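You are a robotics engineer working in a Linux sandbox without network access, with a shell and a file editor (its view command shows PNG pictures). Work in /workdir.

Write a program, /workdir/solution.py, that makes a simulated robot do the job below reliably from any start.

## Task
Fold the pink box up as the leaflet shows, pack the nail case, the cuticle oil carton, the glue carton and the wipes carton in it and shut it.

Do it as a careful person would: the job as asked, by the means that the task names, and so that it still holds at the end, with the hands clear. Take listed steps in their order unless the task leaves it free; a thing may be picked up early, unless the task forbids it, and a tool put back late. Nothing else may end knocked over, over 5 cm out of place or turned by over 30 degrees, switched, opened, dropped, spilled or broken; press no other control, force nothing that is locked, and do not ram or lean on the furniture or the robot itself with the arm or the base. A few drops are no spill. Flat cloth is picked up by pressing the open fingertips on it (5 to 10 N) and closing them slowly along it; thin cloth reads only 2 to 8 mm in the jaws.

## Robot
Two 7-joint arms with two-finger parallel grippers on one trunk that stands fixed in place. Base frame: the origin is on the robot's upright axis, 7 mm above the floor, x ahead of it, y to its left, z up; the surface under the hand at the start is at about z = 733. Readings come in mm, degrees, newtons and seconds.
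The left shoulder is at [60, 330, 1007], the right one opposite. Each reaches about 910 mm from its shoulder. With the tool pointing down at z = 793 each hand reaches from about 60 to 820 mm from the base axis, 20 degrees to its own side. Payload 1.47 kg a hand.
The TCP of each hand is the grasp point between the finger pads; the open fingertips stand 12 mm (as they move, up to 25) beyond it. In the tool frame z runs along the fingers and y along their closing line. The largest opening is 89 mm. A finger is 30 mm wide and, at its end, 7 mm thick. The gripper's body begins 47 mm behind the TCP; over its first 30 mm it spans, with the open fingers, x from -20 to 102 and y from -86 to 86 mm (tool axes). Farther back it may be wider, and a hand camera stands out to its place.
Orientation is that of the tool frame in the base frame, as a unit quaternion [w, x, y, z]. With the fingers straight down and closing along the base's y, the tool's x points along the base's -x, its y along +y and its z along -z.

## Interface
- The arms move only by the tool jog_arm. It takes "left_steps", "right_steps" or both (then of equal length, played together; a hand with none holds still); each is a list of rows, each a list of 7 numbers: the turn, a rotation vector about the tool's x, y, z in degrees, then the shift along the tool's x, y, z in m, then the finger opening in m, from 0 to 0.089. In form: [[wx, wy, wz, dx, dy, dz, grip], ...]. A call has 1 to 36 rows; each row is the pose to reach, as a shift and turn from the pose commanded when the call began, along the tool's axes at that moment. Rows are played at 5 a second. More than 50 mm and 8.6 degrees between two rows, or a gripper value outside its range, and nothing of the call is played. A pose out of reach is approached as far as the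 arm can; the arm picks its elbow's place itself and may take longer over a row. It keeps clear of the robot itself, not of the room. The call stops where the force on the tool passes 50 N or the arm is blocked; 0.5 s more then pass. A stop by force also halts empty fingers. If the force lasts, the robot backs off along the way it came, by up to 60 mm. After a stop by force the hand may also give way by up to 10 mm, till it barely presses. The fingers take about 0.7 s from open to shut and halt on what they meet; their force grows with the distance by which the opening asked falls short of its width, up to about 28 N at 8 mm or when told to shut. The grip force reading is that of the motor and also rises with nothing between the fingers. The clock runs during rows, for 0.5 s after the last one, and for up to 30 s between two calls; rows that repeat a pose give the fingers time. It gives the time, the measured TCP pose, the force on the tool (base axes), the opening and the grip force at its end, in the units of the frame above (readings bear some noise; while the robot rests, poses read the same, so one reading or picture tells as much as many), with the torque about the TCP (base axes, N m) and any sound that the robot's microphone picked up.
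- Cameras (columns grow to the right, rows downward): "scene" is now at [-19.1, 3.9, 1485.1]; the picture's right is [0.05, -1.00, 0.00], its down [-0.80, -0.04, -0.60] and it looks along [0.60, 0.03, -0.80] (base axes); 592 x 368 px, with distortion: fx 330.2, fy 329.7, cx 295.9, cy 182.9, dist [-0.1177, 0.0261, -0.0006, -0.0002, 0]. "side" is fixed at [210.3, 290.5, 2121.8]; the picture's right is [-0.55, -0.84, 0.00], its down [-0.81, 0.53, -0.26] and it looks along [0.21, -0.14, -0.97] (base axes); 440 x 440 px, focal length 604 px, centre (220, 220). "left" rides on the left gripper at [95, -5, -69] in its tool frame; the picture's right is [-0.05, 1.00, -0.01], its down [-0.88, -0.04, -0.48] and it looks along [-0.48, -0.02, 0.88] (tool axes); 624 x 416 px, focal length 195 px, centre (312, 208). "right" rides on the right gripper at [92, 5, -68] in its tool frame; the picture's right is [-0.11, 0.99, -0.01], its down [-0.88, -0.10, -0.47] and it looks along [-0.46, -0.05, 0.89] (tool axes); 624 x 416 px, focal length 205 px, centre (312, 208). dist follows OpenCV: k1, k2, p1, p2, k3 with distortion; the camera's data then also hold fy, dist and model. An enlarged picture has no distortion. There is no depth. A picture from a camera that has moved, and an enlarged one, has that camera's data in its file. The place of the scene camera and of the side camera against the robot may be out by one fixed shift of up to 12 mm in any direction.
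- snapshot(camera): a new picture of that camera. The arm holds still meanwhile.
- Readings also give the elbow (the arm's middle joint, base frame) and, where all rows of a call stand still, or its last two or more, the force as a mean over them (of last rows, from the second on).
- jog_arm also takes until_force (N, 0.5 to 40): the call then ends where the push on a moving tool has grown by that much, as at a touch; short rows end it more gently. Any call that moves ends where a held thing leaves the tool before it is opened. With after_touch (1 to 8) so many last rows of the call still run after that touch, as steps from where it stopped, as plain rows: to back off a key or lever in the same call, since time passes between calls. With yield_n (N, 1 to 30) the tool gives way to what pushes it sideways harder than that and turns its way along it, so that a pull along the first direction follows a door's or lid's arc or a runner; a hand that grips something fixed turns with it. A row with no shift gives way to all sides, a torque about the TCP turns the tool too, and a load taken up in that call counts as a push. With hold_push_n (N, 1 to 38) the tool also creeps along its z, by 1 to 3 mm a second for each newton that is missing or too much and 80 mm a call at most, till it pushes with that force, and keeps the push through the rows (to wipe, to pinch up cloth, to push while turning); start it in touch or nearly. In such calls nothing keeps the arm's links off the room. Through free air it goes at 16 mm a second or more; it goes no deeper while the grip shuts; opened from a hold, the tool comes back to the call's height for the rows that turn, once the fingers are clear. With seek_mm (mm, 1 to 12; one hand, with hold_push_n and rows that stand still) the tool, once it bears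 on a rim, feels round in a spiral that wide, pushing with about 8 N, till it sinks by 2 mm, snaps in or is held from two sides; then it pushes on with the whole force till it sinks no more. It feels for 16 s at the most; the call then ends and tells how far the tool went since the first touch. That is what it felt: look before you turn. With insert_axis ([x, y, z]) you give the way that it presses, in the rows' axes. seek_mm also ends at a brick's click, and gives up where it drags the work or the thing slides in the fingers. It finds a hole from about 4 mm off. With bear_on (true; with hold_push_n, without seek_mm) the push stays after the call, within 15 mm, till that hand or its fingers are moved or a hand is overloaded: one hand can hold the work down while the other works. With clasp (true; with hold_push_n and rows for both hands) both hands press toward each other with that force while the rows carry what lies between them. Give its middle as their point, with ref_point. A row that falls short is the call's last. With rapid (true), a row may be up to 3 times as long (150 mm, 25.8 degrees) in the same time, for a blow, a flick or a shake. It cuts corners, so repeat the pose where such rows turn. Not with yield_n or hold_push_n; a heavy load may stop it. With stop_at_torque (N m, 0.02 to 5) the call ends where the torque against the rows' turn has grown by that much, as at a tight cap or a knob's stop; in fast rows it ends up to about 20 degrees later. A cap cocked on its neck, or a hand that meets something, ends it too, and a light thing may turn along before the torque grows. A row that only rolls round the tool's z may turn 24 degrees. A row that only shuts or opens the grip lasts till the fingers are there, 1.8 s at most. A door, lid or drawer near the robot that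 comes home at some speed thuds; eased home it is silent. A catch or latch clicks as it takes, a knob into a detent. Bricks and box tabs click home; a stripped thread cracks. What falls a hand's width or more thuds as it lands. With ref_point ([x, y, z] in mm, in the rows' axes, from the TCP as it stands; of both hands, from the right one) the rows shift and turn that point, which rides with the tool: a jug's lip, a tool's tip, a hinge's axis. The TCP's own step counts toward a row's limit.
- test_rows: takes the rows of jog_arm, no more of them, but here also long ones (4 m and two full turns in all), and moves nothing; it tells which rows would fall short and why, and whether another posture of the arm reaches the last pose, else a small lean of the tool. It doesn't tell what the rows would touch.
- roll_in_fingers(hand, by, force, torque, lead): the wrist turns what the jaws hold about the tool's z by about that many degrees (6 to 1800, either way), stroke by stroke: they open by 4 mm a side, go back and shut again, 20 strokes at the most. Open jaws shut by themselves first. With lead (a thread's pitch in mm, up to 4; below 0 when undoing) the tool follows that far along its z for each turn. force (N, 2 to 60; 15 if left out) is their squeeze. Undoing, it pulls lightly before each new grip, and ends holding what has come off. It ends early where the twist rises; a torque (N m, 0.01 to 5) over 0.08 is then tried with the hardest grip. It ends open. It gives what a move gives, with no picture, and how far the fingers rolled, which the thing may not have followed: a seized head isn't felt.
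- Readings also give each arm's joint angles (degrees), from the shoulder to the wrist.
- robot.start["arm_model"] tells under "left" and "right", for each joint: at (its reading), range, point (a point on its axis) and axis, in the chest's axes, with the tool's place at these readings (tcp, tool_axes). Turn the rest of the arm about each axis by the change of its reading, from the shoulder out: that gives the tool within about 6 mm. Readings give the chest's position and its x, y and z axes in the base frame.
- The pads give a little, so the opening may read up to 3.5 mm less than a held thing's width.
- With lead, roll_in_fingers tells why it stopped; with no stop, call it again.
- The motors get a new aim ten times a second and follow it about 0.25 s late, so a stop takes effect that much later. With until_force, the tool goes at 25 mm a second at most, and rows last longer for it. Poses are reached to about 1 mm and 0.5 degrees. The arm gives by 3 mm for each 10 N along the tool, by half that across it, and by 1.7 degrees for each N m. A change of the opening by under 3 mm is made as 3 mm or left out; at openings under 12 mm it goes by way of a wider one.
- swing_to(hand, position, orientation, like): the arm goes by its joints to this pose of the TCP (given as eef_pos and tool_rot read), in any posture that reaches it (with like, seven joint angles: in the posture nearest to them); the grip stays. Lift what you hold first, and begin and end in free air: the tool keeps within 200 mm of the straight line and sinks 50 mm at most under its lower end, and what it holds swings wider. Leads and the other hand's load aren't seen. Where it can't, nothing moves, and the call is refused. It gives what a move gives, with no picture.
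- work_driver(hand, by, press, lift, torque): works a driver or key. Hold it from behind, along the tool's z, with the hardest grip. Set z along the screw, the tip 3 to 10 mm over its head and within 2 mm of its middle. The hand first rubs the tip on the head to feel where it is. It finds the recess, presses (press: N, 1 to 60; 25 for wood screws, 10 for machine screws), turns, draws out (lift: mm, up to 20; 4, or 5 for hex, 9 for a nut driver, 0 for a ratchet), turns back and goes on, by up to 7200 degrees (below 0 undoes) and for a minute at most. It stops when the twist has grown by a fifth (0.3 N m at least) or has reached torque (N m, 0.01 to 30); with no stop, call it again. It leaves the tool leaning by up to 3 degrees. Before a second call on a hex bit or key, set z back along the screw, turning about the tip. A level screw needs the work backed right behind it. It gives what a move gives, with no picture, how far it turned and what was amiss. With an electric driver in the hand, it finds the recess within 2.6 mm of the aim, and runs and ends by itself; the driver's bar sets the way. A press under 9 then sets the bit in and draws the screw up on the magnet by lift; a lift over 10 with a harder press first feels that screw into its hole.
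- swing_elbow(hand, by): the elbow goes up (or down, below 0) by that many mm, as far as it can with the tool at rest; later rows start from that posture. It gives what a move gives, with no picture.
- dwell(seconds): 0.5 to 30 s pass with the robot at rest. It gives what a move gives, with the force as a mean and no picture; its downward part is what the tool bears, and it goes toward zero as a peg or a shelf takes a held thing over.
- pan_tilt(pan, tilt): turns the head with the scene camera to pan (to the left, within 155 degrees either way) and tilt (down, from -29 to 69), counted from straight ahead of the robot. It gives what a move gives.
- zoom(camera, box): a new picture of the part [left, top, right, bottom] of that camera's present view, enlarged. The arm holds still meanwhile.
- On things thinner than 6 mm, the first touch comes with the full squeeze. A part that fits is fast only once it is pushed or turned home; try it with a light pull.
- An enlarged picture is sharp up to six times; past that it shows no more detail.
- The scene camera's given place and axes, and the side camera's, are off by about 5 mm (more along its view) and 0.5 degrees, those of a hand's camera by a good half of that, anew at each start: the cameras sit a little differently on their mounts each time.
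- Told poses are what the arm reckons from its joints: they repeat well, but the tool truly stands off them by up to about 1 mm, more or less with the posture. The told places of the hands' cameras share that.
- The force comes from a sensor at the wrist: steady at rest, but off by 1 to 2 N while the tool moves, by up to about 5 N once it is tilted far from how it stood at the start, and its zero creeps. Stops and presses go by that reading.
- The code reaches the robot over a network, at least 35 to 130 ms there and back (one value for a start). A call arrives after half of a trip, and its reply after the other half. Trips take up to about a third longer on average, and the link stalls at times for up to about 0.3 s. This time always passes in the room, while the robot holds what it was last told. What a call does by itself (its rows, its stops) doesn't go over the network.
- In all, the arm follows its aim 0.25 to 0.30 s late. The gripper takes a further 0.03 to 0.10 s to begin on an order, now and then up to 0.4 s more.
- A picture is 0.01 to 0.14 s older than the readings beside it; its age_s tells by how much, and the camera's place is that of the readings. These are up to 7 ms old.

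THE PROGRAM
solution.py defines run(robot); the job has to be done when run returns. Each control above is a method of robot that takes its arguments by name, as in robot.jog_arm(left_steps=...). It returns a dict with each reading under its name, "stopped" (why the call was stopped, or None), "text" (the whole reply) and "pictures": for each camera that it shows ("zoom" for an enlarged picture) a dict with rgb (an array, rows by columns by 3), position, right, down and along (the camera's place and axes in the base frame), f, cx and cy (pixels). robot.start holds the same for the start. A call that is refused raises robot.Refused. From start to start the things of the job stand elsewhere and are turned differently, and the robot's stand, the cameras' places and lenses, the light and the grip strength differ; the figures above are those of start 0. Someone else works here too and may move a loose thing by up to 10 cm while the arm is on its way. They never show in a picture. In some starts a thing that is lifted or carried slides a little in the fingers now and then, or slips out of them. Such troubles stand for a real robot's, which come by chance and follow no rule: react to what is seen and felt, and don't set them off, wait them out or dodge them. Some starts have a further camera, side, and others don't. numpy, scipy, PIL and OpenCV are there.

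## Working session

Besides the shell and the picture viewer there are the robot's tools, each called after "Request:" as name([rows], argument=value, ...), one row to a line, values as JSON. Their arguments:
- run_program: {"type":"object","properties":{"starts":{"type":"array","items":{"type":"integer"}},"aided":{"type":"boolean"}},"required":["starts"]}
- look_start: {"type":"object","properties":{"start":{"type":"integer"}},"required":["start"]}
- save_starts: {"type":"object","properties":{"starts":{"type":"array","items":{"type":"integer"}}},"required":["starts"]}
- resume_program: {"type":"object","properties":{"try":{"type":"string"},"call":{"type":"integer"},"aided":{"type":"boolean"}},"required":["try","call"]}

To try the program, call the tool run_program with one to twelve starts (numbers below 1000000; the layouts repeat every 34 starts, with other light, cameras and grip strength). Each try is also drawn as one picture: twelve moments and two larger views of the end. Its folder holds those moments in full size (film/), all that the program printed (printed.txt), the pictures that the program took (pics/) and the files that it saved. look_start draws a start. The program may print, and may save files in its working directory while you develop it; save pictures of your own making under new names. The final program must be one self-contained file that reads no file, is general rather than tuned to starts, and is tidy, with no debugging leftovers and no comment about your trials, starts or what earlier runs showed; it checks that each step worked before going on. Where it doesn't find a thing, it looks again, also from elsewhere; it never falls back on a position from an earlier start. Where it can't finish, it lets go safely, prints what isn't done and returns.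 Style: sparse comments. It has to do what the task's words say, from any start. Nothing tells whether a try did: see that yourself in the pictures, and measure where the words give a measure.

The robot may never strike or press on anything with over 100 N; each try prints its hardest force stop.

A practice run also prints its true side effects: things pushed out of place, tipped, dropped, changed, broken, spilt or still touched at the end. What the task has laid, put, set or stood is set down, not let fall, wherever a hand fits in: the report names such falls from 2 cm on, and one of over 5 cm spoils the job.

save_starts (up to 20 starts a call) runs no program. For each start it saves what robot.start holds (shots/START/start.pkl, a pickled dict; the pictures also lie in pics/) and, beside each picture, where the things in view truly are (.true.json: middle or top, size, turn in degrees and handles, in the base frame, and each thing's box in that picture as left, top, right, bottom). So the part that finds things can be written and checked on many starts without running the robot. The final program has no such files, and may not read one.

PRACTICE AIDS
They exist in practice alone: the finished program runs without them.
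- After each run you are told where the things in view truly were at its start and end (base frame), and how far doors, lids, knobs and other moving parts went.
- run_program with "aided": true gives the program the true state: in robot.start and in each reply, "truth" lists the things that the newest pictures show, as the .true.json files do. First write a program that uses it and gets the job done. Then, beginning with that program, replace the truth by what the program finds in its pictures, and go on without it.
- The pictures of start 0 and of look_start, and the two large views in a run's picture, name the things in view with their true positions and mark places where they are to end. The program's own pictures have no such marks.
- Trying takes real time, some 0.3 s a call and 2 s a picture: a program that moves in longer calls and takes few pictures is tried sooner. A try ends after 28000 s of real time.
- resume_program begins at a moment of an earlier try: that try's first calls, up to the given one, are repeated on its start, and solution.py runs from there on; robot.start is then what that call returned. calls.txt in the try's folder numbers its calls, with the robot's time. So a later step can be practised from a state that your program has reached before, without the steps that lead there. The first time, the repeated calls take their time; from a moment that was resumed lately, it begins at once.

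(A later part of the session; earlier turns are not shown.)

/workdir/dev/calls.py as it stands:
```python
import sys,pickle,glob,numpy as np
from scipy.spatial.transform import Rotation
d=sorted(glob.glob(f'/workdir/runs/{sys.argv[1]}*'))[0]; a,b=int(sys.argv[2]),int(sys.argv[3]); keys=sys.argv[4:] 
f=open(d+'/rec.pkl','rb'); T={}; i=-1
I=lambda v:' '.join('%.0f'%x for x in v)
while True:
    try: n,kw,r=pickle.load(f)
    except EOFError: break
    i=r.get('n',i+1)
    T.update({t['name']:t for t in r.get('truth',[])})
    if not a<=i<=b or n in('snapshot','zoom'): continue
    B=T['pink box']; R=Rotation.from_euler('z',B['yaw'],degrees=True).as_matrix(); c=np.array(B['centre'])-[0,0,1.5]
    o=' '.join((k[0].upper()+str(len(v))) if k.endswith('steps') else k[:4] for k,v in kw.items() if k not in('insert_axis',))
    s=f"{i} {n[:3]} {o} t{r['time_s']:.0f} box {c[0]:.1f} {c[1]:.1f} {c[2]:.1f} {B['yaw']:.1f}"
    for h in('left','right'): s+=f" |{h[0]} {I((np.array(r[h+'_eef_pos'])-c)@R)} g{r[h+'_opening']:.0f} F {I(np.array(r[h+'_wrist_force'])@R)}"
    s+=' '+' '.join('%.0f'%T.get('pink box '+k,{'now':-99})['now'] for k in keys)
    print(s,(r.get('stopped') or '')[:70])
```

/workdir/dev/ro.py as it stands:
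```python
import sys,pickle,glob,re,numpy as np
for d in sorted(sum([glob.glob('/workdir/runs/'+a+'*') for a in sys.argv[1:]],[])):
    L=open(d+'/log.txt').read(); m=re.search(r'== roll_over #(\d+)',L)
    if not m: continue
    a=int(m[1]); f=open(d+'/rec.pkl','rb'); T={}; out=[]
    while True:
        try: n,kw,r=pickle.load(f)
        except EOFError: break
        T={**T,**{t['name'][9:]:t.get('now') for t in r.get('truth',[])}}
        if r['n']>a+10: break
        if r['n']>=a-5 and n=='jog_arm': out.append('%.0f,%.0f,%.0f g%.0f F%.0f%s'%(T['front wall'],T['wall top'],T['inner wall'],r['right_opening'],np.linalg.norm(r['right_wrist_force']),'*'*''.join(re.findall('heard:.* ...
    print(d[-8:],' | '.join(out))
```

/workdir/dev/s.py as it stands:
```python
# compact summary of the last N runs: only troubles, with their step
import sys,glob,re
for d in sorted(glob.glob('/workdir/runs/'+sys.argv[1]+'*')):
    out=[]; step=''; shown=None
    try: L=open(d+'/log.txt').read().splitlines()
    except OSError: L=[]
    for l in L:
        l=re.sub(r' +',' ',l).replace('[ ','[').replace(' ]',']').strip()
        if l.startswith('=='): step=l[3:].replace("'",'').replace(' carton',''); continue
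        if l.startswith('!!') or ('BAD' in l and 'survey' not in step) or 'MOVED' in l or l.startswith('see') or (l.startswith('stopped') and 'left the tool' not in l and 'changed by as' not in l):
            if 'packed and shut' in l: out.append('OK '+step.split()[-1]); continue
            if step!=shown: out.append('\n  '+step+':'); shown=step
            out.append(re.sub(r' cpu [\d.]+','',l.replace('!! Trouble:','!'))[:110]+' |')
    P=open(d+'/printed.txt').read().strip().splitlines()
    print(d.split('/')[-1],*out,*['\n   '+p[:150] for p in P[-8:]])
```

Request:
run_program(starts=[41,56,47,48,50,53,55,63], aided=true)

```text
start 41: the program ran to its end; ended at 802 s after 503 calls; force stops 0; side effects: none; picture: runs/070_start41/film.png
truly, at the start (base frame, mm): pink box middle [645.0, 252.0, 747.0], turned 14.0 degrees; nail case middle [658.0, -238.0, 758.0], turned -154.0 degrees; pink box inside top [645.0, 253.0, 748.0], turned 14.0 degrees; cuticle oil carton middle [572.0, -133.0, 762.0], turned 45.0 degrees; glue carton middle [641.0, -164.0, 759.0], turned 49.0 degrees; wipes carton middle [559.0, -80.0, 758.0], turned 37.0 degrees; order tray middle [610.0, -163.0, 750.0], turned 137.0 degrees; pink box left side middle [538.0, 225.0, 747.0], turned to 0.0 degrees (shut 90.0, open 0.0); pink box left back ear middle [510.0, 336.0, 747.0], turned to 0.0 degrees (shut 90.0, open 0.0); pink box left front ear middle [567.0, 111.0, 747.0], turned to 0.0 degrees (shut 90.0, open 0.0); pink box left lid wing middle [491.0, 450.0, 747.0], turned to 0.0 degrees (shut 90.0, open 0.0); pink box back wall middle [617.0, 364.0, 747.0], turned to -0.0 degrees (shut 90.0, open 0.0); pink box front wall middle [673.0, 139.0,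 747.0], turned to -0.0 degrees (shut 90.0, open 0.0); pink box wall top middle [680.0, 113.0, 747.0], turned to -0.0 degrees (shut 90.0, open 0.0); pink box inner wall middle [687.0, 87.0, 747.0], turned to 0.0 degrees (shut 90.0, open 0.0); pink box lid middle [590.0, 471.0, 747.0], turned to -0.0 degrees (shut 90.0, open 0.0)
truly, at the end (base frame, mm): pink box middle [550.0, 160.0, 747.0], turned 21.0 degrees; nail case middle [506.0, 172.0, 757.0], turned 21.0 degrees; pink box inside top [549.0, 161.0, 748.0], turned 21.0 degrees; cuticle oil carton middle [544.0, 108.0, 761.0], turned 21.0 degrees; glue carton middle [567.0, 212.0, 758.0], turned 20.0 degrees; wipes carton middle [586.0, 167.0, 757.0], turned 21.0 degrees; pink box right back ear middle [573.0, 264.0, 771.0], turned to 89.4 degrees (shut 90.0, open 0.0); pink box back wall middle [516.0, 246.0, 771.0], turned to 87.3 degrees (shut 90.0, open 0.0); pink box lid middle [547.0, 166.0, 797.0], turned to 91.5 degrees (shut 90.0, open 0.0); pink box right lid wing middle [625.0, 193.0, 778.0], turned to 90.2 degrees (shut 90.0, open 0.0); order tray middle [610.0, -163.0, 750.0], turned 137.0 degrees; pink box left back ear middle [462.0, 220.0, 771.0], turned to 89.4 degrees (shut 90.0, open 0.0); pink box right side middle [631.0, 191.0, 771.0], turned to 89.1 degrees (shut 90.0, open 0.0); pink box left lid wing middle [472.0, 133.0, 778.0], turned to 89.7 degrees (shut 90.0, open 0.0); pink box wall top middle [582.0, 77.0, 796.0], turned to 81.1 degrees (shut 90.0, open 0.0); pink box left side middle [469.0, 128.0, 771.0], turned to 90.0 degrees (shut 90.0, open 0.0)
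truly, parts that move: pink box left side turns from 90 (shut) to 0 (open) degrees: 0 at the start, 0 to 151.4 on the way, 90 at the end; pink box left back ear turns from 90 (shut) to 0 (open) degrees: 0 at the start, -47.2 to 160.8 on the way, 89.4 at the end; pink box left front ear turns from 90 (shut) to 0 (open) degrees: 0 at the start, -47.3 to 160.2 on the way, 89.6 at the end; pink box left lid wing turns from 90 (shut) to 0 (open) degrees: 0 at the start, 0 to 158.8 on the way, 89.7 at the end; pink box back wall turns from 90 (shut) to 0 (open) degrees: -0 at the start, -0 to 89.5 on the way, 87.3 at the end; pink box front wall turns from 90 (shut) to 0 (open) degrees: -0 at the start, -0.9 to 90.5 on the way, 89.5 at the end; pink box wall top turns from 90 (shut) to 0 (open) degrees: -0 at the start, -0.1 to 98.1 on the way, 81.1 at the end; pink box inner wall turns from 90 (shut) to 0 (open) degrees: 0 at the start, -5.2 to 108.9 on the way, 97.9 at the end

start 56: the program ran to its end; ended at 746 s after 492 calls; force stops 0; side effects: none; picture: runs/070_start56/film.png
truly, at the start (base frame, mm): pink box middle [513.0, 364.0, 740.0], turned -17.0 degrees; nail case middle [617.0, -37.0, 751.0], turned -26.0 degrees; pink box inside top [514.0, 366.0, 741.0], turned -17.0 degrees; cuticle oil carton middle [572.0, 9.0, 755.0], turned 73.0 degrees; glue carton middle [520.0, 44.0, 752.0], turned -147.0 degrees; wipes carton middle [447.0, 67.0, 751.0], turned -124.0 degrees; pink box left back ear middle [440.0, 506.0, 740.0], turned to 0.0 degrees (shut 90.0, open 0.0); pink box left side middle [407.0, 395.0, 740.0], turned to 0.0 degrees (shut 90.0, open 0.0); order tray middle [545.0, 22.0, 743.0], turned 151.0 degrees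; pink box back wall middle [546.0, 475.0, 740.0], turned to -0.0 degrees (shut 90.0, open 0.0); pink box left lid wing middle [482.0, 613.0, 740.0], turned to 0.0 degrees (shut 90.0, open 0.0); pink box lid middle [578.0, 581.0, 740.0], turned to 0.0 degrees (shut 90.0, open 0.0); pink box left front ear middle [374.0, 283.0, 740.0], turned to -0.0 degrees (shut 90.0, open 0.0); pink box right back ear middle [652.0, 443.0, 740.0], turned to 0.0 degrees (shut 90.0, open 0.0); pink box front wall middle [480.0, 253.0, 740.0], turned to -0.0 degrees (shut 90.0, open 0.0); pink box right side middle [619.0, 332.0, 740.0], turned to 0.0 degrees (shut 90.0, open 0.0)
truly, at the end (base frame, mm): pink box middle [450.0, 277.0, 740.0], turned 6.0 degrees; nail case middle [413.0, 306.0, 750.0], turned 6.0 degrees; pink box inside top [450.0, 279.0, 741.0], turned 6.0 degrees; cuticle oil carton middle [430.0, 234.0, 754.0], turned 7.0 degrees; glue carton middle [479.0, 328.0, 751.0], turned -173.0 degrees; wipes carton middle [487.0, 280.0, 750.0], turned 6.0 degrees; pink box lid middle [450.0, 284.0, 790.0], turned to 91.4 degrees (shut 90.0, open 0.0); pink box right lid wing middle [531.0, 290.0, 771.0], turned to 90.5 degrees (shut 90.0, open 0.0); pink box right side middle [536.0, 287.0, 764.0], turned to 90.2 degrees (shut 90.0, open 0.0); pink box right back ear middle [499.0, 372.0, 764.0], turned to 89.4 degrees (shut 90.0, open 0.0); pink box wall top middle [460.0, 189.0, 789.0], turned to 80.9 degrees (shut 90.0, open 0.0); pink box back wall middle [440.0, 369.0, 764.0], turned to 87.3 degrees (shut 90.0, open 0.0); pink box right front ear middle [517.0, 196.0, 764.0], turned to 89.6 degrees (shut 90.0, open 0.0); pink box lid flap middle [459.0, 197.0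, 772.0], turned to 87.7 degrees (shut 90.0, open 0.0); pink box inner wall middle [460.0, 193.0, 765.0], turned to 98.4 degrees (shut 90.0, open 0.0); pink box front wall middle [461.0, 186.0, 764.0], turned to 89.5 degrees (shut 90.0, open 0.0)
truly, parts that move: pink box left back ear turns from 90 (shut) to 0 (open) degrees: 0 at the start, -41.1 to 160.2 on the way, 89.4 at the end; pink box left side turns from 90 (shut) to 0 (open) degrees: 0 at the start, 0 to 149.7 on the way, 89.4 at the end; pink box back wall turns from 90 (shut) to 0 (open) degrees: -0 at the start, -0 to 89.3 on the way, 87.3 at the end; pink box left lid wing turns from 90 (shut) to 0 (open) degrees: 0 at the start, 0 to 160.1 on the way, 90.2 at the end; pink box lid turns from 90 (shut) to 0 (open) degrees: 0 at the start, -1.3 to 91.5 on the way, 91.4 at the end; pink box left front ear turns from 90 (shut) to 0 (open) degrees: -0 at the start, -41.1 to 160.1 on the way, 89.6 at the end; pink box right back ear turns from 90 (shut) to 0 (open) degrees: 0 at the start, -49.3 to 159.8 on the way, 89.4 at the end; pink box front wall turns from 90 (shut) to 0 (open) degrees: -0 at the start, -0.3 to 90.6 on the way, 89.5 at the end

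start 47: the program ran to its end; ended at 646 s after 403 calls; force stops 0; side effects: none; picture: runs/070_start47/film.png
truly, at the start (base frame, mm): pink box middle [625.0, 159.0, 745.0], turned -35.0 degrees; nail case middle [705.0, -107.0, 757.0], turned 5.0 degrees; pink box inside top [625.0, 160.0, 747.0], turned -35.0 degrees; cuticle oil carton middle [581.0, -172.0, 759.0], turned -60.0 degrees; glue carton middle [642.0, -148.0, 757.0], turned 80.0 degrees; wipes carton middle [535.0, -189.0, 757.0], turned 133.0 degrees; pink box left front ear middle [467.0, 125.0, 745.0], turned to -0.0 degrees (shut 90.0, open 0.0); pink box left side middle [534.0, 222.0, 745.0], turned to 0.0 degrees (shut 90.0, open 0.0); order tray middle [619.0, -146.0, 748.0], turned -161.0 degrees; pink box wall top middle [543.0, 41.0, 745.0], turned to -0.0 degrees (shut 90.0, open 0.0); pink box inner wall middle [528.0, 19.0, 745.0], turned to 0.0 degrees (shut 90.0, open 0.0); pink box front wall middle [559.0, 64.0, 745.0], turned to -0.0 degrees (shut 90.0, open 0.0); pink box left back ear middle [599.0, 316.0, 745.0], turned to 0.0 degrees (shut 90.0, open 0.0)
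truly, at the end (base frame, mm): pink box middle [566.0, 60.0, 745.0], turned 14.0 degrees; nail case middle [524.0, 83.0, 756.0], turned 14.0 degrees; pink box inside top [565.0, 62.0, 747.0], turned 14.0 degrees; cuticle oil carton middle [553.0, 15.0, 758.0], turned 14.0 degrees; glue carton middle [588.0, 113.0, 756.0], turned 14.0 degrees; wipes carton middle [603.0, 67.0, 756.0], turned -166.0 degrees; pink box wall top middle [587.0, -26.0, 793.0], turned to 84.4 degrees (shut 90.0, open 0.0); pink box left front ear middle [532.0, -39.0, 769.0], turned to 89.6 degrees (shut 90.0, open 0.0); pink box lid flap middle [585.0, -18.0, 776.0], turned to 86.3 degrees (shut 90.0, open 0.0); pink box front wall middle [588.0, -29.0, 769.0], turned to 89.5 degrees (shut 90.0, open 0.0); order tray middle [617.0, -146.0, 748.0], turned -161.0 degrees; pink box inner wall middle [586.0, -22.0, 770.0], turned to 96.0 degrees (shut 90.0, open 0.0); pink box right back ear middle [602.0, 161.0, 769.0], turned to 89.4 degrees (shut 90.0, open 0.0); pink box right front ear middle [643.0, -12.0, 769.0], turned to 89.6 degrees (shut 90.0, open 0.0); pink box back wall middle [543.0, 150.0, 769.0], turned to 87.3 degrees (shut 90.0, open 0.0); pink box lid middle [564.0, 67.0, 794.0], turned to 91.9 degrees (shut 90.0, open 0.0)
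truly, parts that move: pink box left front ear turns from 90 (shut) to 0 (open) degrees: -0 at the start, -48.3 to 160.7 on the way, 89.6 at the end; pink box left side turns from 90 (shut) to 0 (open) degrees: 0 at the start, 0 to 151.6 on the way, 90.1 at the end; pink box wall top turns from 90 (shut) to 0 (open) degrees: -0 at the start, -0.1 to 96.5 on the way, 84.4 at the end; pink box inner wall turns from 90 (shut) to 0 (open) degrees: 0 at the start, 0 to 109.6 on the way, 96 at the end; pink box front wall turns from 90 (shut) to 0 (open) degrees: -0 at the start, -0.3 to 90.6 on the way, 89.5 at the end; pink box left back ear turns from 90 (shut) to 0 (open) degrees: 0 at the start, -48.3 to 158.6 on the way, 89.4 at the end; pink box left lid wing turns from 90 (shut) to 0 (open) degrees: 0 at the start, 0 to 158.9 on the way, 89.8 at the end; pink box back wall turns from 90 (shut) to 0 (open) degrees: -0 at the start, -0 to 89.4 on the way, 87.3 at the end

start 48: the program ran to its end; ended at 664 s after 407 calls; force stops 1, the hardest at 50 N; side effects: none; picture: runs/070_start48/film.png
truly, at the start (base frame, mm): pink box middle [433.0, 197.0, 750.0], turned 23.0 degrees; nail case middle [575.0, -129.0, 761.0], turned 143.0 degrees; pink box inside top [433.0, 199.0, 752.0], turned 23.0 degrees; cuticle oil carton middle [626.0, -175.0, 765.0], turned -135.0 degrees; glue carton middle [665.0, -217.0, 762.0], turned 35.0 degrees; wipes carton middle [682.0, -270.0, 762.0], turned -145.0 degrees; pink box front wall middle [479.0, 91.0, 750.0], turned to -0.0 degrees (shut 90.0, open 0.0); pink box wall top middle [490.0, 66.0, 750.0], turned to -0.0 degrees (shut 90.0, open 0.0); pink box left side middle [332.0, 154.0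, 750.0], turned to 0.0 degrees (shut 90.0, open 0.0); pink box left front ear middle [378.0, 46.0, 750.0], turned to -0.0 degrees (shut 90.0, open 0.0); pink box inner wall middle [500.0, 41.0, 750.0], turned to 0.0 degrees (shut 90.0, open 0.0); pink box right side middle [535.0, 241.0, 750.0], turned to 0.0 degrees (shut 90.0, open 0.0); pink box right front ear middle [581.0, 133.0, 750.0], turned to -0.0 degrees (shut 90.0, open 0.0); pink box back wall middle [388.0, 304.0, 750.0], turned to -0.0 degrees (shut 90.0, open 0.0); pink box left back ear middle [287.0, 260.0, 750.0], turned to 0.0 degrees (shut 90.0, open 0.0); box leaflet middle [712.0, 238.0, 881.0], turned -94.0 degrees
truly, at the end (base frame, mm): pink box middle [415.0, 156.0, 750.0], turned -9.0 degrees; nail case middle [385.0, 193.0, 761.0], turned 171.0 degrees; pink box inside top [416.0, 158.0, 752.0], turned -9.0 degrees; cuticle oil carton middle [386.0, 118.0, 764.0], turned 171.0 degrees; glue carton middle [458.0, 196.0, 762.0], turned -9.0 degrees; wipes carton middle [452.0, 149.0, 762.0], turned 171.0 degrees; box leaflet middle [712.0, 238.0, 881.0], turned -94.0 degrees; pink box right back ear middle [488.0, 234.0, 775.0], turned to 89.5 degrees (shut 90.0, open 0.0); order tray middle [638.0, -181.0, 753.0], turned -49.0 degrees; pink box back wall middle [429.0, 248.0, 774.0], turned to 87.3 degrees (shut 90.0, open 0.0); pink box lid middle [416.0, 163.0, 799.0], turned to 92.1 degrees (shut 90.0, open 0.0); pink box right lid wing middle [497.0, 147.0, 781.0], turned to 89.6 degrees (shut 90.0, open 0.0); pink box right side middle [501.0, 143.0, 774.0], turned to 89.1 degrees (shut 90.0, open 0.0); pink box left back ear middle [370.0, 252.0, 775.0], turned to 89.4 degrees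 (shut 90.0, open 0.0); pink box right front ear middle [459.0, 60.0, 775.0], turned to 89.6 degrees (shut 90.0, open 0.0); pink box wall top middle [402.0, 68.0, 799.0], turned to 81.5 degrees (shut 90.0, open 0.0)
truly, parts that move: pink box front wall turns from 90 (shut) to 0 (open) degrees: -0 at the start, -0.6 to 90.5 on the way, 89.5 at the end; pink box wall top turns from 90 (shut) to 0 (open) degrees: -0 at the start, -0.1 to 96.6 on the way, 81.5 at the end; pink box left side turns from 90 (shut) to 0 (open) degrees: 0 at the start, 0 to 149 on the way, 89.1 at the end; pink box left front ear turns from 90 (shut) to 0 (open) degrees: -0 at the start, -38.5 to 159.6 on the way, 89.6 at the end; pink box inner wall turns from 90 (shut) to 0 (open) degrees: 0 at the start, 0 to 109.3 on the way, 98.3 at the end; pink box right side turns from 90 (shut) to 0 (open) degrees: 0 at the start, 0 to 148.5 on the way, 89.1 at the end; pink box right front ear turns from 90 (shut) to 0 (open) degrees: -0 at the start, -35.7 to 159.4 on the way, 89.6 at the end; pink box back wall turns from 90 (shut) to 0 (open) degrees: -0 at the start, -0 to 89.7 on the way, 87.3 at the end

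start 50: the program ran to its end; ended at 611 s after 388 calls; force stops 0; side effects: none; picture: runs/070_start50/film.png
truly, at the start (base frame, mm): pink box middle [533.0, 101.0, 735.0], turned 6.0 degrees; nail case middle [695.0, -300.0, 747.0], turned -162.0 degrees; pink box inside top [533.0, 103.0, 736.0], turned 6.0 degrees; cuticle oil carton middle [753.0, -262.0, 750.0], turned 113.0 degrees; glue carton middle [776.0, -208.0, 747.0], turned -66.0 degrees; wipes carton middle [824.0, -190.0, 746.0], turned -39.0 degrees; pink box left side middle [423.0, 90.0, 735.0], turned to 0.0 degrees (shut 90.0, open 0.0); pink box left front ear middle [435.0, -27.0, 735.0], turned to -0.0 degrees (shut 90.0, open 0.0); pink box front wall middle [545.0, -14.0, 735.0], turned to -0.0 degrees (shut 90.0, open 0.0); pink box left back ear middle [412.0, 205.0, 735.0], turned to 0.0 degrees (shut 90.0, open 0.0); pink box wall top middle [548.0, -41.0, 735.0], turned to -0.0 degrees (shut 90.0, open 0.0); pink box back wall middle [522.0, 216.0, 735.0], turned to -0.0 degrees (shut 90.0, open 0.0); pink box inner wall middle [550.0, -68.0, 735.0], turned to 0.0 degrees (shut 90.0, open 0.0); pink box right side middle [644.0, 112.0, 735.0], turned to 0.0 degrees (shut 90.0, open 0.0); pink box right front ear middle [655.0, -5.0, 735.0], turned to -0.0 degrees (shut 90.0, open 0.0); pink box right back ear middle [632.0, 227.0, 735.0], turned to 0.0 degrees (shut 90.0, open 0.0)
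truly, at the end (base frame, mm): pink box middle [512.0, 116.0, 735.0], turned 4.0 degrees; nail case middle [475.0, 146.0, 746.0], turned 4.0 degrees; pink box inside top [512.0, 118.0, 736.0], turned 4.0 degrees; cuticle oil carton middle [492.0, 74.0, 749.0], turned -176.0 degrees; glue carton middle [544.0, 165.0, 746.0], turned 4.0 degrees; wipes carton middle [549.0, 118.0, 745.0], turned 4.0 degrees; pink box right back ear middle [564.0, 209.0, 759.0], turned to 89.4 degrees (shut 90.0, open 0.0); pink box back wall middle [505.0, 209.0, 759.0], turned to 87.3 degrees (shut 90.0, open 0.0); pink box wall top middle [519.0, 28.0, 784.0], turned to 82.2 degrees (shut 90.0, open 0.0); pink box lid middle [511.0, 123.0, 784.0], turned to 92.0 degrees (shut 90.0, open 0.0); pink box left back ear middle [446.0, 200.0, 759.0], turned to 89.4 degrees (shut 90.0, open 0.0); pink box right lid wing middle [594.0, 126.0, 765.0], turned to 88.4 degrees (shut 90.0, open 0.0); pink box front wall middle [519.0, 24.0, 759.0], turned to 89.5 degrees (shut 90.0, open 0.0); pink box lid flap middle [518.0, 36.0, 766.0], turned to 87.2 degrees (shut 90.0, open 0.0); pink box right front ear middle [576.0, 32.0, 759.0], turned to 89.6 degrees (shut 90.0, open 0.0); pink box inner wall middle [518.0, 31.0, 760.0], turned to 97.2 degrees (shut 90.0, open 0.0)
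truly, parts that move: pink box left side turns from 90 (shut) to 0 (open) degrees: 0 at the start, 0 to 152 on the way, 90.6 at the end; pink box left front ear turns from 90 (shut) to 0 (open) degrees: -0 at the start, -49.5 to 160.8 on the way, 89.6 at the end; pink box front wall turns from 90 (shut) to 0 (open) degrees: -0 at the start, -0.1 to 90.5 on the way, 89.5 at the end; pink box left back ear turns from 90 (shut) to 0 (open) degrees: 0 at the start, -49.5 to 158.1 on the way, 89.4 at the end; pink box wall top turns from 90 (shut) to 0 (open) degrees: -0 at the start, -0.1 to 96.9 on the way, 82.2 at the end; pink box back wall turns from 90 (shut) to 0 (open) degrees: -0 at the start, -0 to 89.2 on the way, 87.3 at the end; pink box inner wall turns from 90 (shut) to 0 (open) degrees: 0 at the start, 0 to 109.2 on the way, 97.2 at the end; pink box right side turns from 90 (shut) to 0 (open) degrees: 0 at the start, 0 to 151.5 on the way, 89.6 at the end

start 53: the program ran to its end; ended at 651 s after 389 calls; force stops 0; side effects: none; picture: runs/070_start53/film.png
truly, at the start (base frame, mm): pink box middle [593.0, 138.0, 747.0], turned 47.0 degrees; nail case middle [486.0, -335.0, 760.0], turned 13.0 degrees; pink box inside top [592.0, 139.0, 749.0], turned 47.0 degrees; cuticle oil carton middle [529.0, -263.0, 763.0], turned -175.0 degrees; glue carton middle [525.0, -199.0, 760.0], turned 46.0 degrees; wipes carton middle [518.0, -139.0, 759.0], turned -174.0 degrees; pink box left back ear middle [433.0, 136.0, 747.0], turned to 0.0 degrees (shut 90.0, open 0.0); pink box back wall middle [509.0, 217.0, 747.0], turned to -0.0 degrees (shut 90.0, open 0.0); pink box left side middle [517.0, 57.0, 747.0], turned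 to 0.0 degrees (shut 90.0, open 0.0); pink box left lid wing middle [357.0, 222.0, 747.0], turned to 0.0 degrees (shut 90.0, open 0.0); pink box lid middle [428.0, 293.0, 747.0], turned to -0.0 degrees (shut 90.0, open 0.0); pink box right back ear middle [585.0, 297.0, 747.0], turned to 0.0 degrees (shut 90.0, open 0.0); order tray middle [520.0, -239.0, 751.0], turned 82.0 degrees; pink box left front ear middle [603.0, -23.0, 747.0], turned to -0.0 degrees (shut 90.0, open 0.0); pink box right lid wing middle [495.0, 368.0, 747.0], turned to 0.0 degrees (shut 90.0, open 0.0); pink box right side middle [669.0, 218.0, 747.0], turned to -0.0 degrees (shut 90.0, open 0.0)
truly, at the end (base frame, mm): pink box middle [563.0, 68.0, 747.0], turned 14.0 degrees; nail case middle [522.0, 93.0, 758.0], turned -166.0 degrees; pink box inside top [563.0, 70.0, 749.0], turned 14.0 degrees; glue carton middle [585.0, 120.0, 759.0], turned 14.0 degrees; wipes carton middle [600.0, 75.0, 758.0], turned -166.0 degrees; pink box wall top middle [585.0, -18.0, 796.0], turned to 81.2 degrees (shut 90.0, open 0.0); pink box left front ear middle [530.0, -32.0, 772.0], turned to 89.6 degrees (shut 90.0, open 0.0); pink box lid flap middle [583.0, -10.0, 778.0], turned to 87.3 degrees (shut 90.0, open 0.0); pink box front wall middle [586.0, -21.0, 772.0], turned to 89.5 degrees (shut 90.0, open 0.0); order tray middle [520.0, -239.0, 751.0], turned 82.0 degrees; pink box inner wall middle [584.0, -14.0, 773.0], turned to 98.1 degrees (shut 90.0, open 0.0); pink box back wall middle [541.0, 158.0, 772.0], turned to 87.3 degrees (shut 90.0, open 0.0); pink box right front ear middle [641.0, -4.0, 772.0], turned to 89.6 degrees (shut 90.0, open 0.0); pink box left back ear middle [484.0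, 139.0, 771.0], turned to 89.4 degrees (shut 90.0, open 0.0); pink box lid middle [562.0, 75.0, 797.0], turned to 91.9 degrees (shut 90.0, open 0.0); pink box left lid wing middle [483.0, 51.0, 778.0], turned to 89.7 degrees (shut 90.0, open 0.0)
truly, parts that move: pink box left back ear turns from 90 (shut) to 0 (open) degrees: 0 at the start, -45.1 to 159.5 on the way, 89.4 at the end; pink box back wall turns from 90 (shut) to 0 (open) degrees: -0 at the start, -0 to 89.7 on the way, 87.3 at the end; pink box left side turns from 90 (shut) to 0 (open) degrees: 0 at the start, 0 to 150.8 on the way, 90 at the end; pink box left lid wing turns from 90 (shut) to 0 (open) degrees: 0 at the start, 0 to 158.5 on the way, 89.7 at the end; pink box lid turns from 90 (shut) to 0 (open) degrees: -0 at the start, -1.3 to 91.9 on the way, 91.9 at the end; pink box right back ear turns from 90 (shut) to 0 (open) degrees: 0 at the start, -47.7 to 159.6 on the way, 89.4 at the end; pink box left front ear turns from 90 (shut) to 0 (open) degrees: -0 at the start, -45.2 to 160.6 on the way, 89.6 at the end; pink box right lid wing turns from 90 (shut) to 0 (open) degrees: 0 at the start, -0.2 to 160.4 on the way, 90.9 at the end

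start 55: the program ran to its end; ended at 607 s after 396 calls; force stops 0; side effects: none; picture: runs/070_start55/film.png
truly, at the start (base frame, mm): pink box middle [437.0, 252.0, 738.0], turned -6.0 degrees; nail case middle [628.0, 7.0, 749.0], turned 31.0 degrees; pink box inside top [437.0, 254.0, 739.0], turned -6.0 degrees; cuticle oil carton middle [554.0, 3.0, 753.0], turned 132.0 degrees; glue carton middle [520.0, -80.0, 751.0], turned -64.0 degrees; wipes carton middle [467.0, -113.0, 749.0], turned 122.0 degrees; pink box front wall middle [424.0, 137.0, 738.0], turned to -0.0 degrees (shut 90.0, open 0.0); pink box left side middle [327.0, 264.0, 738.0], turned to 0.0 degrees (shut 90.0, open 0.0); pink box wall top middle [421.0, 110.0, 738.0], turned to -0.0 degrees (shut 90.0, open 0.0); pink box left front ear middle [314.0, 148.0, 738.0], turned to -0.0 degrees (shut 90.0, open 0.0); order tray middle [550.0, -40.0, 741.0], turned -133.0 degrees; pink box inner wall middle [418.0, 83.0, 738.0], turned to 0.0 degrees (shut 90.0, open 0.0); pink box right side middle [547.0, 240.0, 738.0], turned to 0.0 degrees (shut 90.0, open 0.0); pink box right front ear middle [534.0, 124.0, 738.0], turned to -0.0 degrees (shut 90.0, open 0.0); pink box back wall middle [449.0, 367.0, 738.0], turned to -0.0 degrees (shut 90.0, open 0.0); pink box left back ear middle [339.0, 379.0, 738.0], turned to 0.0 degrees (shut 90.0, open 0.0)
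truly, at the end (base frame, mm): pink box middle [395.0, 209.0, 738.0], turned -8.0 degrees; nail case middle [364.0, 245.0, 748.0], turned 172.0 degrees; pink box inside top [395.0, 211.0, 739.0], turned -8.0 degrees; cuticle oil carton middle [368.0, 171.0, 752.0], turned 173.0 degrees; glue carton middle [435.0, 249.0, 749.0], turned 173.0 degrees; wipes carton middle [433.0, 203.0, 748.0], turned 172.0 degrees; box leaflet middle [739.0, 422.0, 869.0], turned -77.0 degrees; pink box right back ear middle [466.0, 289.0, 762.0], turned to 89.4 degrees (shut 90.0, open 0.0); pink box right lid wing middle [478.0, 202.0, 768.0], turned to 87.8 degrees (shut 90.0, open 0.0); pink box lid middle [396.0, 216.0, 787.0], turned to 92.0 degrees (shut 90.0, open 0.0); pink box right side middle [481.0, 198.0, 762.0], turned to 89.7 degrees (shut 90.0, open 0.0); pink box back wall middle [407.0, 301.0, 762.0], turned to 87.3 degrees (shut 90.0, open 0.0); order tray middle [550.0, -40.0, 741.0], turned -133.0 degrees; pink box left back ear middle [348.0, 304.0, 762.0], turned to 89.4 degrees (shut 90.0, open 0.0); pink box wall top middle [384.0, 121.0, 786.0], turned to 82.8 degrees (shut 90.0, open 0.0); pink box right front ear middle [440.0, 114.0, 762.0], turned to 89.6 degrees (shut 90.0, open 0.0)
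truly, parts that move: pink box front wall turns from 90 (shut) to 0 (open) degrees: -0 at the start, -0.5 to 90.5 on the way, 89.5 at the end; pink box left side turns from 90 (shut) to 0 (open) degrees: 0 at the start, 0 to 151 on the way, 90 at the end; pink box wall top turns from 90 (shut) to 0 (open) degrees: -0 at the start, -0.1 to 95.7 on the way, 82.8 at the end; pink box left front ear turns from 90 (shut) to 0 (open) degrees: -0 at the start, -45.9 to 160 on the way, 89.6 at the end; pink box inner wall turns from 90 (shut) to 0 (open) degrees: 0 at the start, 0 to 109.6 on the way, 97.6 at the end; pink box right side turns from 90 (shut) to 0 (open) degrees: 0 at the start, 0 to 151.3 on the way, 89.7 at the end; pink box right front ear turns from 90 (shut) to 0 (open) degrees: -0 at the start, -46.3 to 160.2 on the way, 89.6 at the end; pink box back wall turns from 90 (shut) to 0 (open) degrees: -0 at the start, -0 to 89.3 on the way, 87.3 at the end

start 63: the program ran to its end; ended at 599 s after 386 calls; force stops 0; side effects: none; picture: runs/070_start63/film.png
truly, at the start (base frame, mm): pink box middle [415.0, 320.0, 738.0], turned 9.0 degrees; nail case middle [654.0, -101.0, 750.0], turned 132.0 degrees; pink box inside top [415.0, 322.0, 740.0], turned 9.0 degrees; cuticle oil carton middle [563.0, -83.0, 752.0], turned 52.0 degrees; glue carton middle [521.0, -37.0, 751.0], turned 30.0 degrees; wipes carton middle [492.0, 14.0, 751.0], turned 72.0 degrees; order tray middle [567.0, -70.0, 741.0], turned 143.0 degrees; pink box front wall middle [433.0, 206.0, 738.0], turned to -0.0 degrees (shut 90.0, open 0.0); pink box wall top middle [438.0, 179.0, 738.0], turned to -0.0 degrees (shut 90.0, open 0.0); pink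 box left front ear middle [324.0, 187.0, 738.0], turned to -0.0 degrees (shut 90.0, open 0.0); pink box inner wall middle [442.0, 152.0, 738.0], turned to 0.0 degrees (shut 90.0, open 0.0); pink box left side middle [306.0, 303.0, 738.0], turned to 0.0 degrees (shut 90.0, open 0.0); pink box right front ear middle [543.0, 222.0, 738.0], turned to -0.0 degrees (shut 90.0, open 0.0); pink box right side middle [525.0, 338.0, 738.0], turned to 0.0 degrees (shut 90.0, open 0.0); pink box back wall middle [397.0, 435.0, 738.0], turned to -0.0 degrees (shut 90.0, open 0.0); pink box left back ear middle [288.0, 417.0, 738.0], turned to 0.0 degrees (shut 90.0, open 0.0)
truly, at the end (base frame, mm): pink box middle [408.0, 200.0, 738.0], turned 20.0 degrees; nail case middle [366.0, 218.0, 749.0], turned -160.0 degrees; pink box inside top [408.0, 202.0, 740.0], turned 20.0 degrees; cuticle oil carton middle [399.0, 152.0, 751.0], turned 20.0 degrees; glue carton middle [427.0, 254.0, 750.0], turned 20.0 degrees; wipes carton middle [445.0, 211.0, 750.0], turned 20.0 degrees; pink box right lid wing middle [485.0, 232.0, 767.0], turned to 88.9 degrees (shut 90.0, open 0.0); box leaflet middle [782.0, 263.0, 869.0], turned -80.0 degrees; pink box right side middle [490.0, 229.0, 762.0], turned to 89.9 degrees (shut 90.0, open 0.0); pink box right back ear middle [435.0, 303.0, 762.0], turned to 89.4 degrees (shut 90.0, open 0.0); pink box lid middle [406.0, 207.0, 786.0], turned to 93.0 degrees (shut 90.0, open 0.0); order tray middle [567.0, -70.0, 741.0], turned 143.0 degrees; pink box back wall middle [377.0, 287.0, 762.0], turned to 87.4 degrees (shut 90.0, open 0.0); pink box right front ear middle [492.0, 136.0, 762.0], turned to 89.6 degrees (shut 90.0, open 0.0);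 pink box wall top middle [438.0, 117.0, 787.0], turned to 82.9 degrees (shut 90.0, open 0.0); pink box lid flap middle [436.0, 124.0, 766.0], turned to 85.3 degrees (shut 90.0, open 0.0)
truly, parts that move: pink box front wall turns from 90 (shut) to 0 (open) degrees: -0 at the start, -0.2 to 90.6 on the way, 89.5 at the end; pink box wall top turns from 90 (shut) to 0 (open) degrees: -0 at the start, -0.1 to 96.9 on the way, 82.9 at the end; pink box left front ear turns from 90 (shut) to 0 (open) degrees: -0 at the start, -44.4 to 160.1 on the way, 89.6 at the end; pink box inner wall turns from 90 (shut) to 0 (open) degrees: 0 at the start, 0 to 109.5 on the way, 97.6 at the end; pink box left side turns from 90 (shut) to 0 (open) degrees: 0 at the start, 0 to 150.6 on the way, 89.8 at the end; pink box right front ear turns from 90 (shut) to 0 (open) degrees: -0 at the start, -48.8 to 161.4 on the way, 89.6 at the end; pink box right side turns from 90 (shut) to 0 (open) degrees: 0 at the start, 0 to 152 on the way, 89.9 at the end; pink box back wall turns from 90 (shut) to 0 (open) degrees: -0 at the start, -0 to 89.2 on the way, 87.4 at the end
```

```bash
cd /workdir && python3 dev/s.py 070; for d in runs/070*; do echo -n "${d: -2}: "; sed -n '/== slide/,/== side/p' $d/log.txt | grep -oE 'moved [0-9]+|#[0-9]+ t[0-9]+' | tr '\n' ' '; echo; done
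```

```text
070_start41 
  roll_over #166 t280: ! the inner wall does not go down | 
  shut #388 t614 564 121 18: ! the lid jams | look#416 BAD [9.9 -23. 0.5] -0.1 moved 2 sup 0.33 RBE=101/90 BW=13/47 LID=63/34 LF=15/52 | look#422 BAD [6.7 -19.4 0.6] -0.4 moved 5 sup 0.35 LBE=102/90 RBE=106/90 BW=8/47 LID=72/34 LF=2/52 | ! the lid jams | look#441 BAD [9.1 -23.1 0.6] 0.2 moved 6 sup 0.37 RBE=101/90 RLW=95/92 LF=7/50 | look#447 BAD [1.5 -9.2 0.6] -0.0 moved 16 sup 0.42 LS=92/90 RS=88/89 LBE=115/90 RBE=118/90 BW=32/47 LID=52/36  | ! the lid jams | OK t794
070_start47 
  pack[wipes] #348 t565: see#371 wipe [0.7 0.6 -0.4 -8.8 -1.7] | OK t641
070_start48 
  slide #25 t30 433 197 23: stopped: stopped in row 13 (left hand): the force on the tool passed its limit at 50 N (the readings are from  | ! stopped in row 13 (left hand): the force on the tool passed its limit at 50 N (the readings are from after t | 
  pack[wipes] #351 t575: see#374 wipe [-0.8 -0.9 -0.8 -7.6 -1.3] | OK t658
070_start50 
  shut #355 t553 512 116 4: look#387 BAD [1.1 2.6 0.5] 0.3 moved 3 sup 0.63 LID=90/92 | OK t606
070_start53 
  wing[1] #195 t346: look#202 BAD [-2.5 1. 0.4] 0.2 moved 2 sup 0.81 LID=-2/6 RLW=48/50 | 
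  pack[wipes] #335 t566: see#357 wipe [-0.7 0.5 0. -7.9 -1.5] | OK t645
070_start55 OK t602
070_start56 
  roll_over #172 t294: ! the right arm fell short | 
  pack[nail case] #297 t519: ! a finger met something above the nail case | ! a finger met something above the nail case | ! a finger met something above the nail case | 
  pack[wipes] #438 t660: see#460 wipe [-0.4 0.6 -1.4 -8.1 -1.6] | OK t740
070_start63 OK t593
41: #25 t28 moved 4 #44 t51 
47: #25 t26 moved 3 #52 t65 
48: #25 t30 moved 5 #56 t68 
50: #25 t27 #36 t38 
53: #25 t29 moved 3 #37 t45 
55: #25 t27 moved 6 #44 t46 
56: #25 t30 moved 12 #44 t57 
63: #25 t27 moved 3 #36 t40 
```

```bash
cd /workdir; python3 dev/calls.py 070_start41 392 412 "back wall" lid "lid flap" "left lid wing" "right lid wing" | cut -c1-170; python3 dev/calls.py 070_start48 29 50 | cut -c1-150; python3 dev/calls.py 070_start56 302 340 | grep -B1 unti | cut -c1-170; python3 dev/ro.py 070_start41 070_start56
```

```text
393 jog R12 t622 box 565.0 121.0 745.5 18.0 |l 59 201 386 g25 F -0 -0 0 |r 51 -106 100 g0 F 0 0 -1 35 -1 52 91 92 
397 jog R12 t626 box 562.0 128.0 745.5 19.0 |l 64 192 386 g25 F -0 -1 0 |r 42 -115 47 g0 F 0 1 -1 35 -1 52 91 92 
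398 jog R3 hold bear t627 box 562.0 128.0 745.5 19.0 |l 64 192 386 g25 F -0 -0 0 |r 42 -115 29 g0 F 0 0 -1 35 -1 52 91 92 
399 jog L6 t630 box 562.0 128.0 745.5 19.0 |l -11 261 224 g89 F -0 -0 0 |r 43 -115 21 g0 F -4 -1 9 35 -1 52 91 92 
400 jog L7 t632 box 562.0 128.0 745.5 19.0 |l -12 231 155 g89 F -0 -1 -0 |r 43 -115 21 g0 F -4 -1 10 35 -1 52 91 92 
401 jog L29 t638 box 561.0 126.0 745.5 20.0 |l -15 -65 138 g89 F 1 0 1 |r 42 -114 21 g0 F -4 -1 10 35 56 52 91 92 
402 jog L4 t640 box 561.0 126.0 745.5 20.0 |l -15 -52 130 g89 F -0 -0 0 |r 42 -114 21 g0 F -4 -1 10 35 57 52 91 92 
403 jog L2 t641 box 561.0 127.0 745.5 20.0 |l -14 -48 121 g89 F -0 -1 1 |r 42 -115 21 g0 F -3 -1 9 35 58 54 91 92 
404 jog L3 t642 box 560.0 131.0 745.5 20.0 |l -15 -44 113 g89 F -1 -1 1 |r 41 -119 21 g0 F -4 -1 10 35 67 55 91 92 
405 jog L3 t643 box 555.0 144.0 745.5 20.0 |l -14 -48 106 g90 F -0 -2 3 |r 42 -133 21 g0 F -3 -1 9 35 69 54 91 92 
406 jog L2 t644 box 556.0 144.0 745.5 20.0 |l -15 -48 112 g90 F -2 -0 10 |r 41 -133 21 g0 F -3 -1 9 35 65 51 91 92 
407 jog L1 t645 box 556.0 144.0 745.5 20.0 |l -15 -50 114 g91 F -3 -1 17 |r 41 -133 21 g0 F -3 -1 9 35 61 50 91 92 
408 jog L4 t647 box 556.0 144.0 745.5 20.0 |l -15 -49 116 g90 F 0 1 1 |r 41 -133 21 g0 F -4 -1 10 35 59 53 91 92 
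409 jog L6 t648 box 556.0 143.0 745.5 20.0 |l -16 -54 185 g89 F -0 -0 0 |r 41 -132 21 g0 F -4 -1 10 35 51 52 91 92 
410 jog R6 t650 box 556.0 143.0 745.5 20.0 |l -15 -54 185 g89 F -0 -0 -0 |r 47 -131 50 g0 F -0 1 -1 35 51 52 91 92 
411 jog L11 R11 t654 box 556.0 143.0 745.5 20.0 |l 67 174 385 g89 F -0 -0 -0 |r -102 -296 383 g0 F 0 0 -1 47 34 52 91 92 
29 jog L11 R11 t36 box 434.0 197.0 748.5 23.0 |l 126 156 84 g0 F -0 -0 0 |r -100 -168 85 g0 F 0 0 0  
33 jog L35 R35 t45 box 412.0 159.0 748.5 -5.0 |l 123 154 104 g0 F 0 0 -0 |r -94 -166 105 g0 F 0 -0 0  
37 jog L7 R7 t50 box 412.0 159.0 748.5 -5.0 |l -128 154 84 g0 F 0 0 0 |r 101 -169 85 g0 F 0 0 0  
41 jog L19 R19 t53 box 413.0 153.0 748.5 -8.0 |l -116 151 25 g0 F -1 -1 1 |r 91 -163 25 g0 F 0 -0 -0  stopped in row 13 (left hand): the force on the 
42 jog L2 t54 box 414.0 154.0 748.5 -8.0 |l -116 150 25 g0 F 0 -0 0 |r 91 -164 25 g0 F 0 -0 0  
43 jog L7 t56 box 414.0 154.0 748.5 -8.0 |l -117 150 140 g0 F 0 0 -0 |r 91 -164 25 g0 F 0 0 0  
44 jog R2 t57 box 414.0 154.0 748.5 -8.0 |l -117 150 140 g0 F 0 -0 -0 |r 92 -163 25 g0 F 0 -0 0  
45 jog R7 t60 box 414.0 154.0 748.5 -8.0 |l -117 150 140 g0 F 0 -0 -0 |r 92 -163 141 g0 F 0 -0 0  
49 jog L2 R2 t63 box 414.0 154.0 748.5 -8.0 |l -128 154 84 g0 F 0 -0 0 |r 101 -168 85 g0 F -0 0 0  
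305 jog R3 t524 box 450.0 276.0 738.5 6.0 |l 95 235 391 g25 F -0 -1 -0 |r 132 -328 63 g69 F -0 -0 0  
306 jog R8 unti t526 box 450.0 276.0 738.5 6.0 |l 95 235 391 g25 F -0 -0 -0 |r 132 -327 49 g69 F -0 -0 1  stopped in row 6 (right hand): the force on the tool changed by 
--
329 jog R3 t544 box 450.0 276.0 738.5 6.0 |l 95 235 391 g37 F -0 -0 0 |r 133 -328 63 g68 F -0 -1 1  
330 jog R8 unti t546 box 450.0 276.0 738.5 6.0 |l 95 235 391 g37 F -0 -0 0 |r 134 -328 40 g68 F -0 -1 1  stopped in row 8 (right hand): the force on the tool changed by a
_start41 90,78,12 g0 F3 | 50,43,2 g0 F1 | 86,10,-5 g89 F4 | 83,87,13 g54 F18 | 83,87,13 g54 F21 | 80,90,13 g54 F22 | 77,93,13 g54 F21 | 77,93,13 g54 F22 | 77,92,14 g54 F22 | 76,92,15 g54 F22 | 62,53,4 g74 F0 | 56,53,4 g86 F0
_start56 91,78,11 g0 F5 | 50,43,2 g0 F1 | 89,34,-1 g89 F4 | 85,91,15 g54 F16 | 86,92,14 g53 F16 | 86,94,15 g53 F13 | 86,93,20 g52 F11 | 89,78,80 g26 F17 | 90,71,109 g9 F17 | 90,74,104 g29 F1 | 90,75,104 g41 F1 | 90,75,104 g41 F1
```

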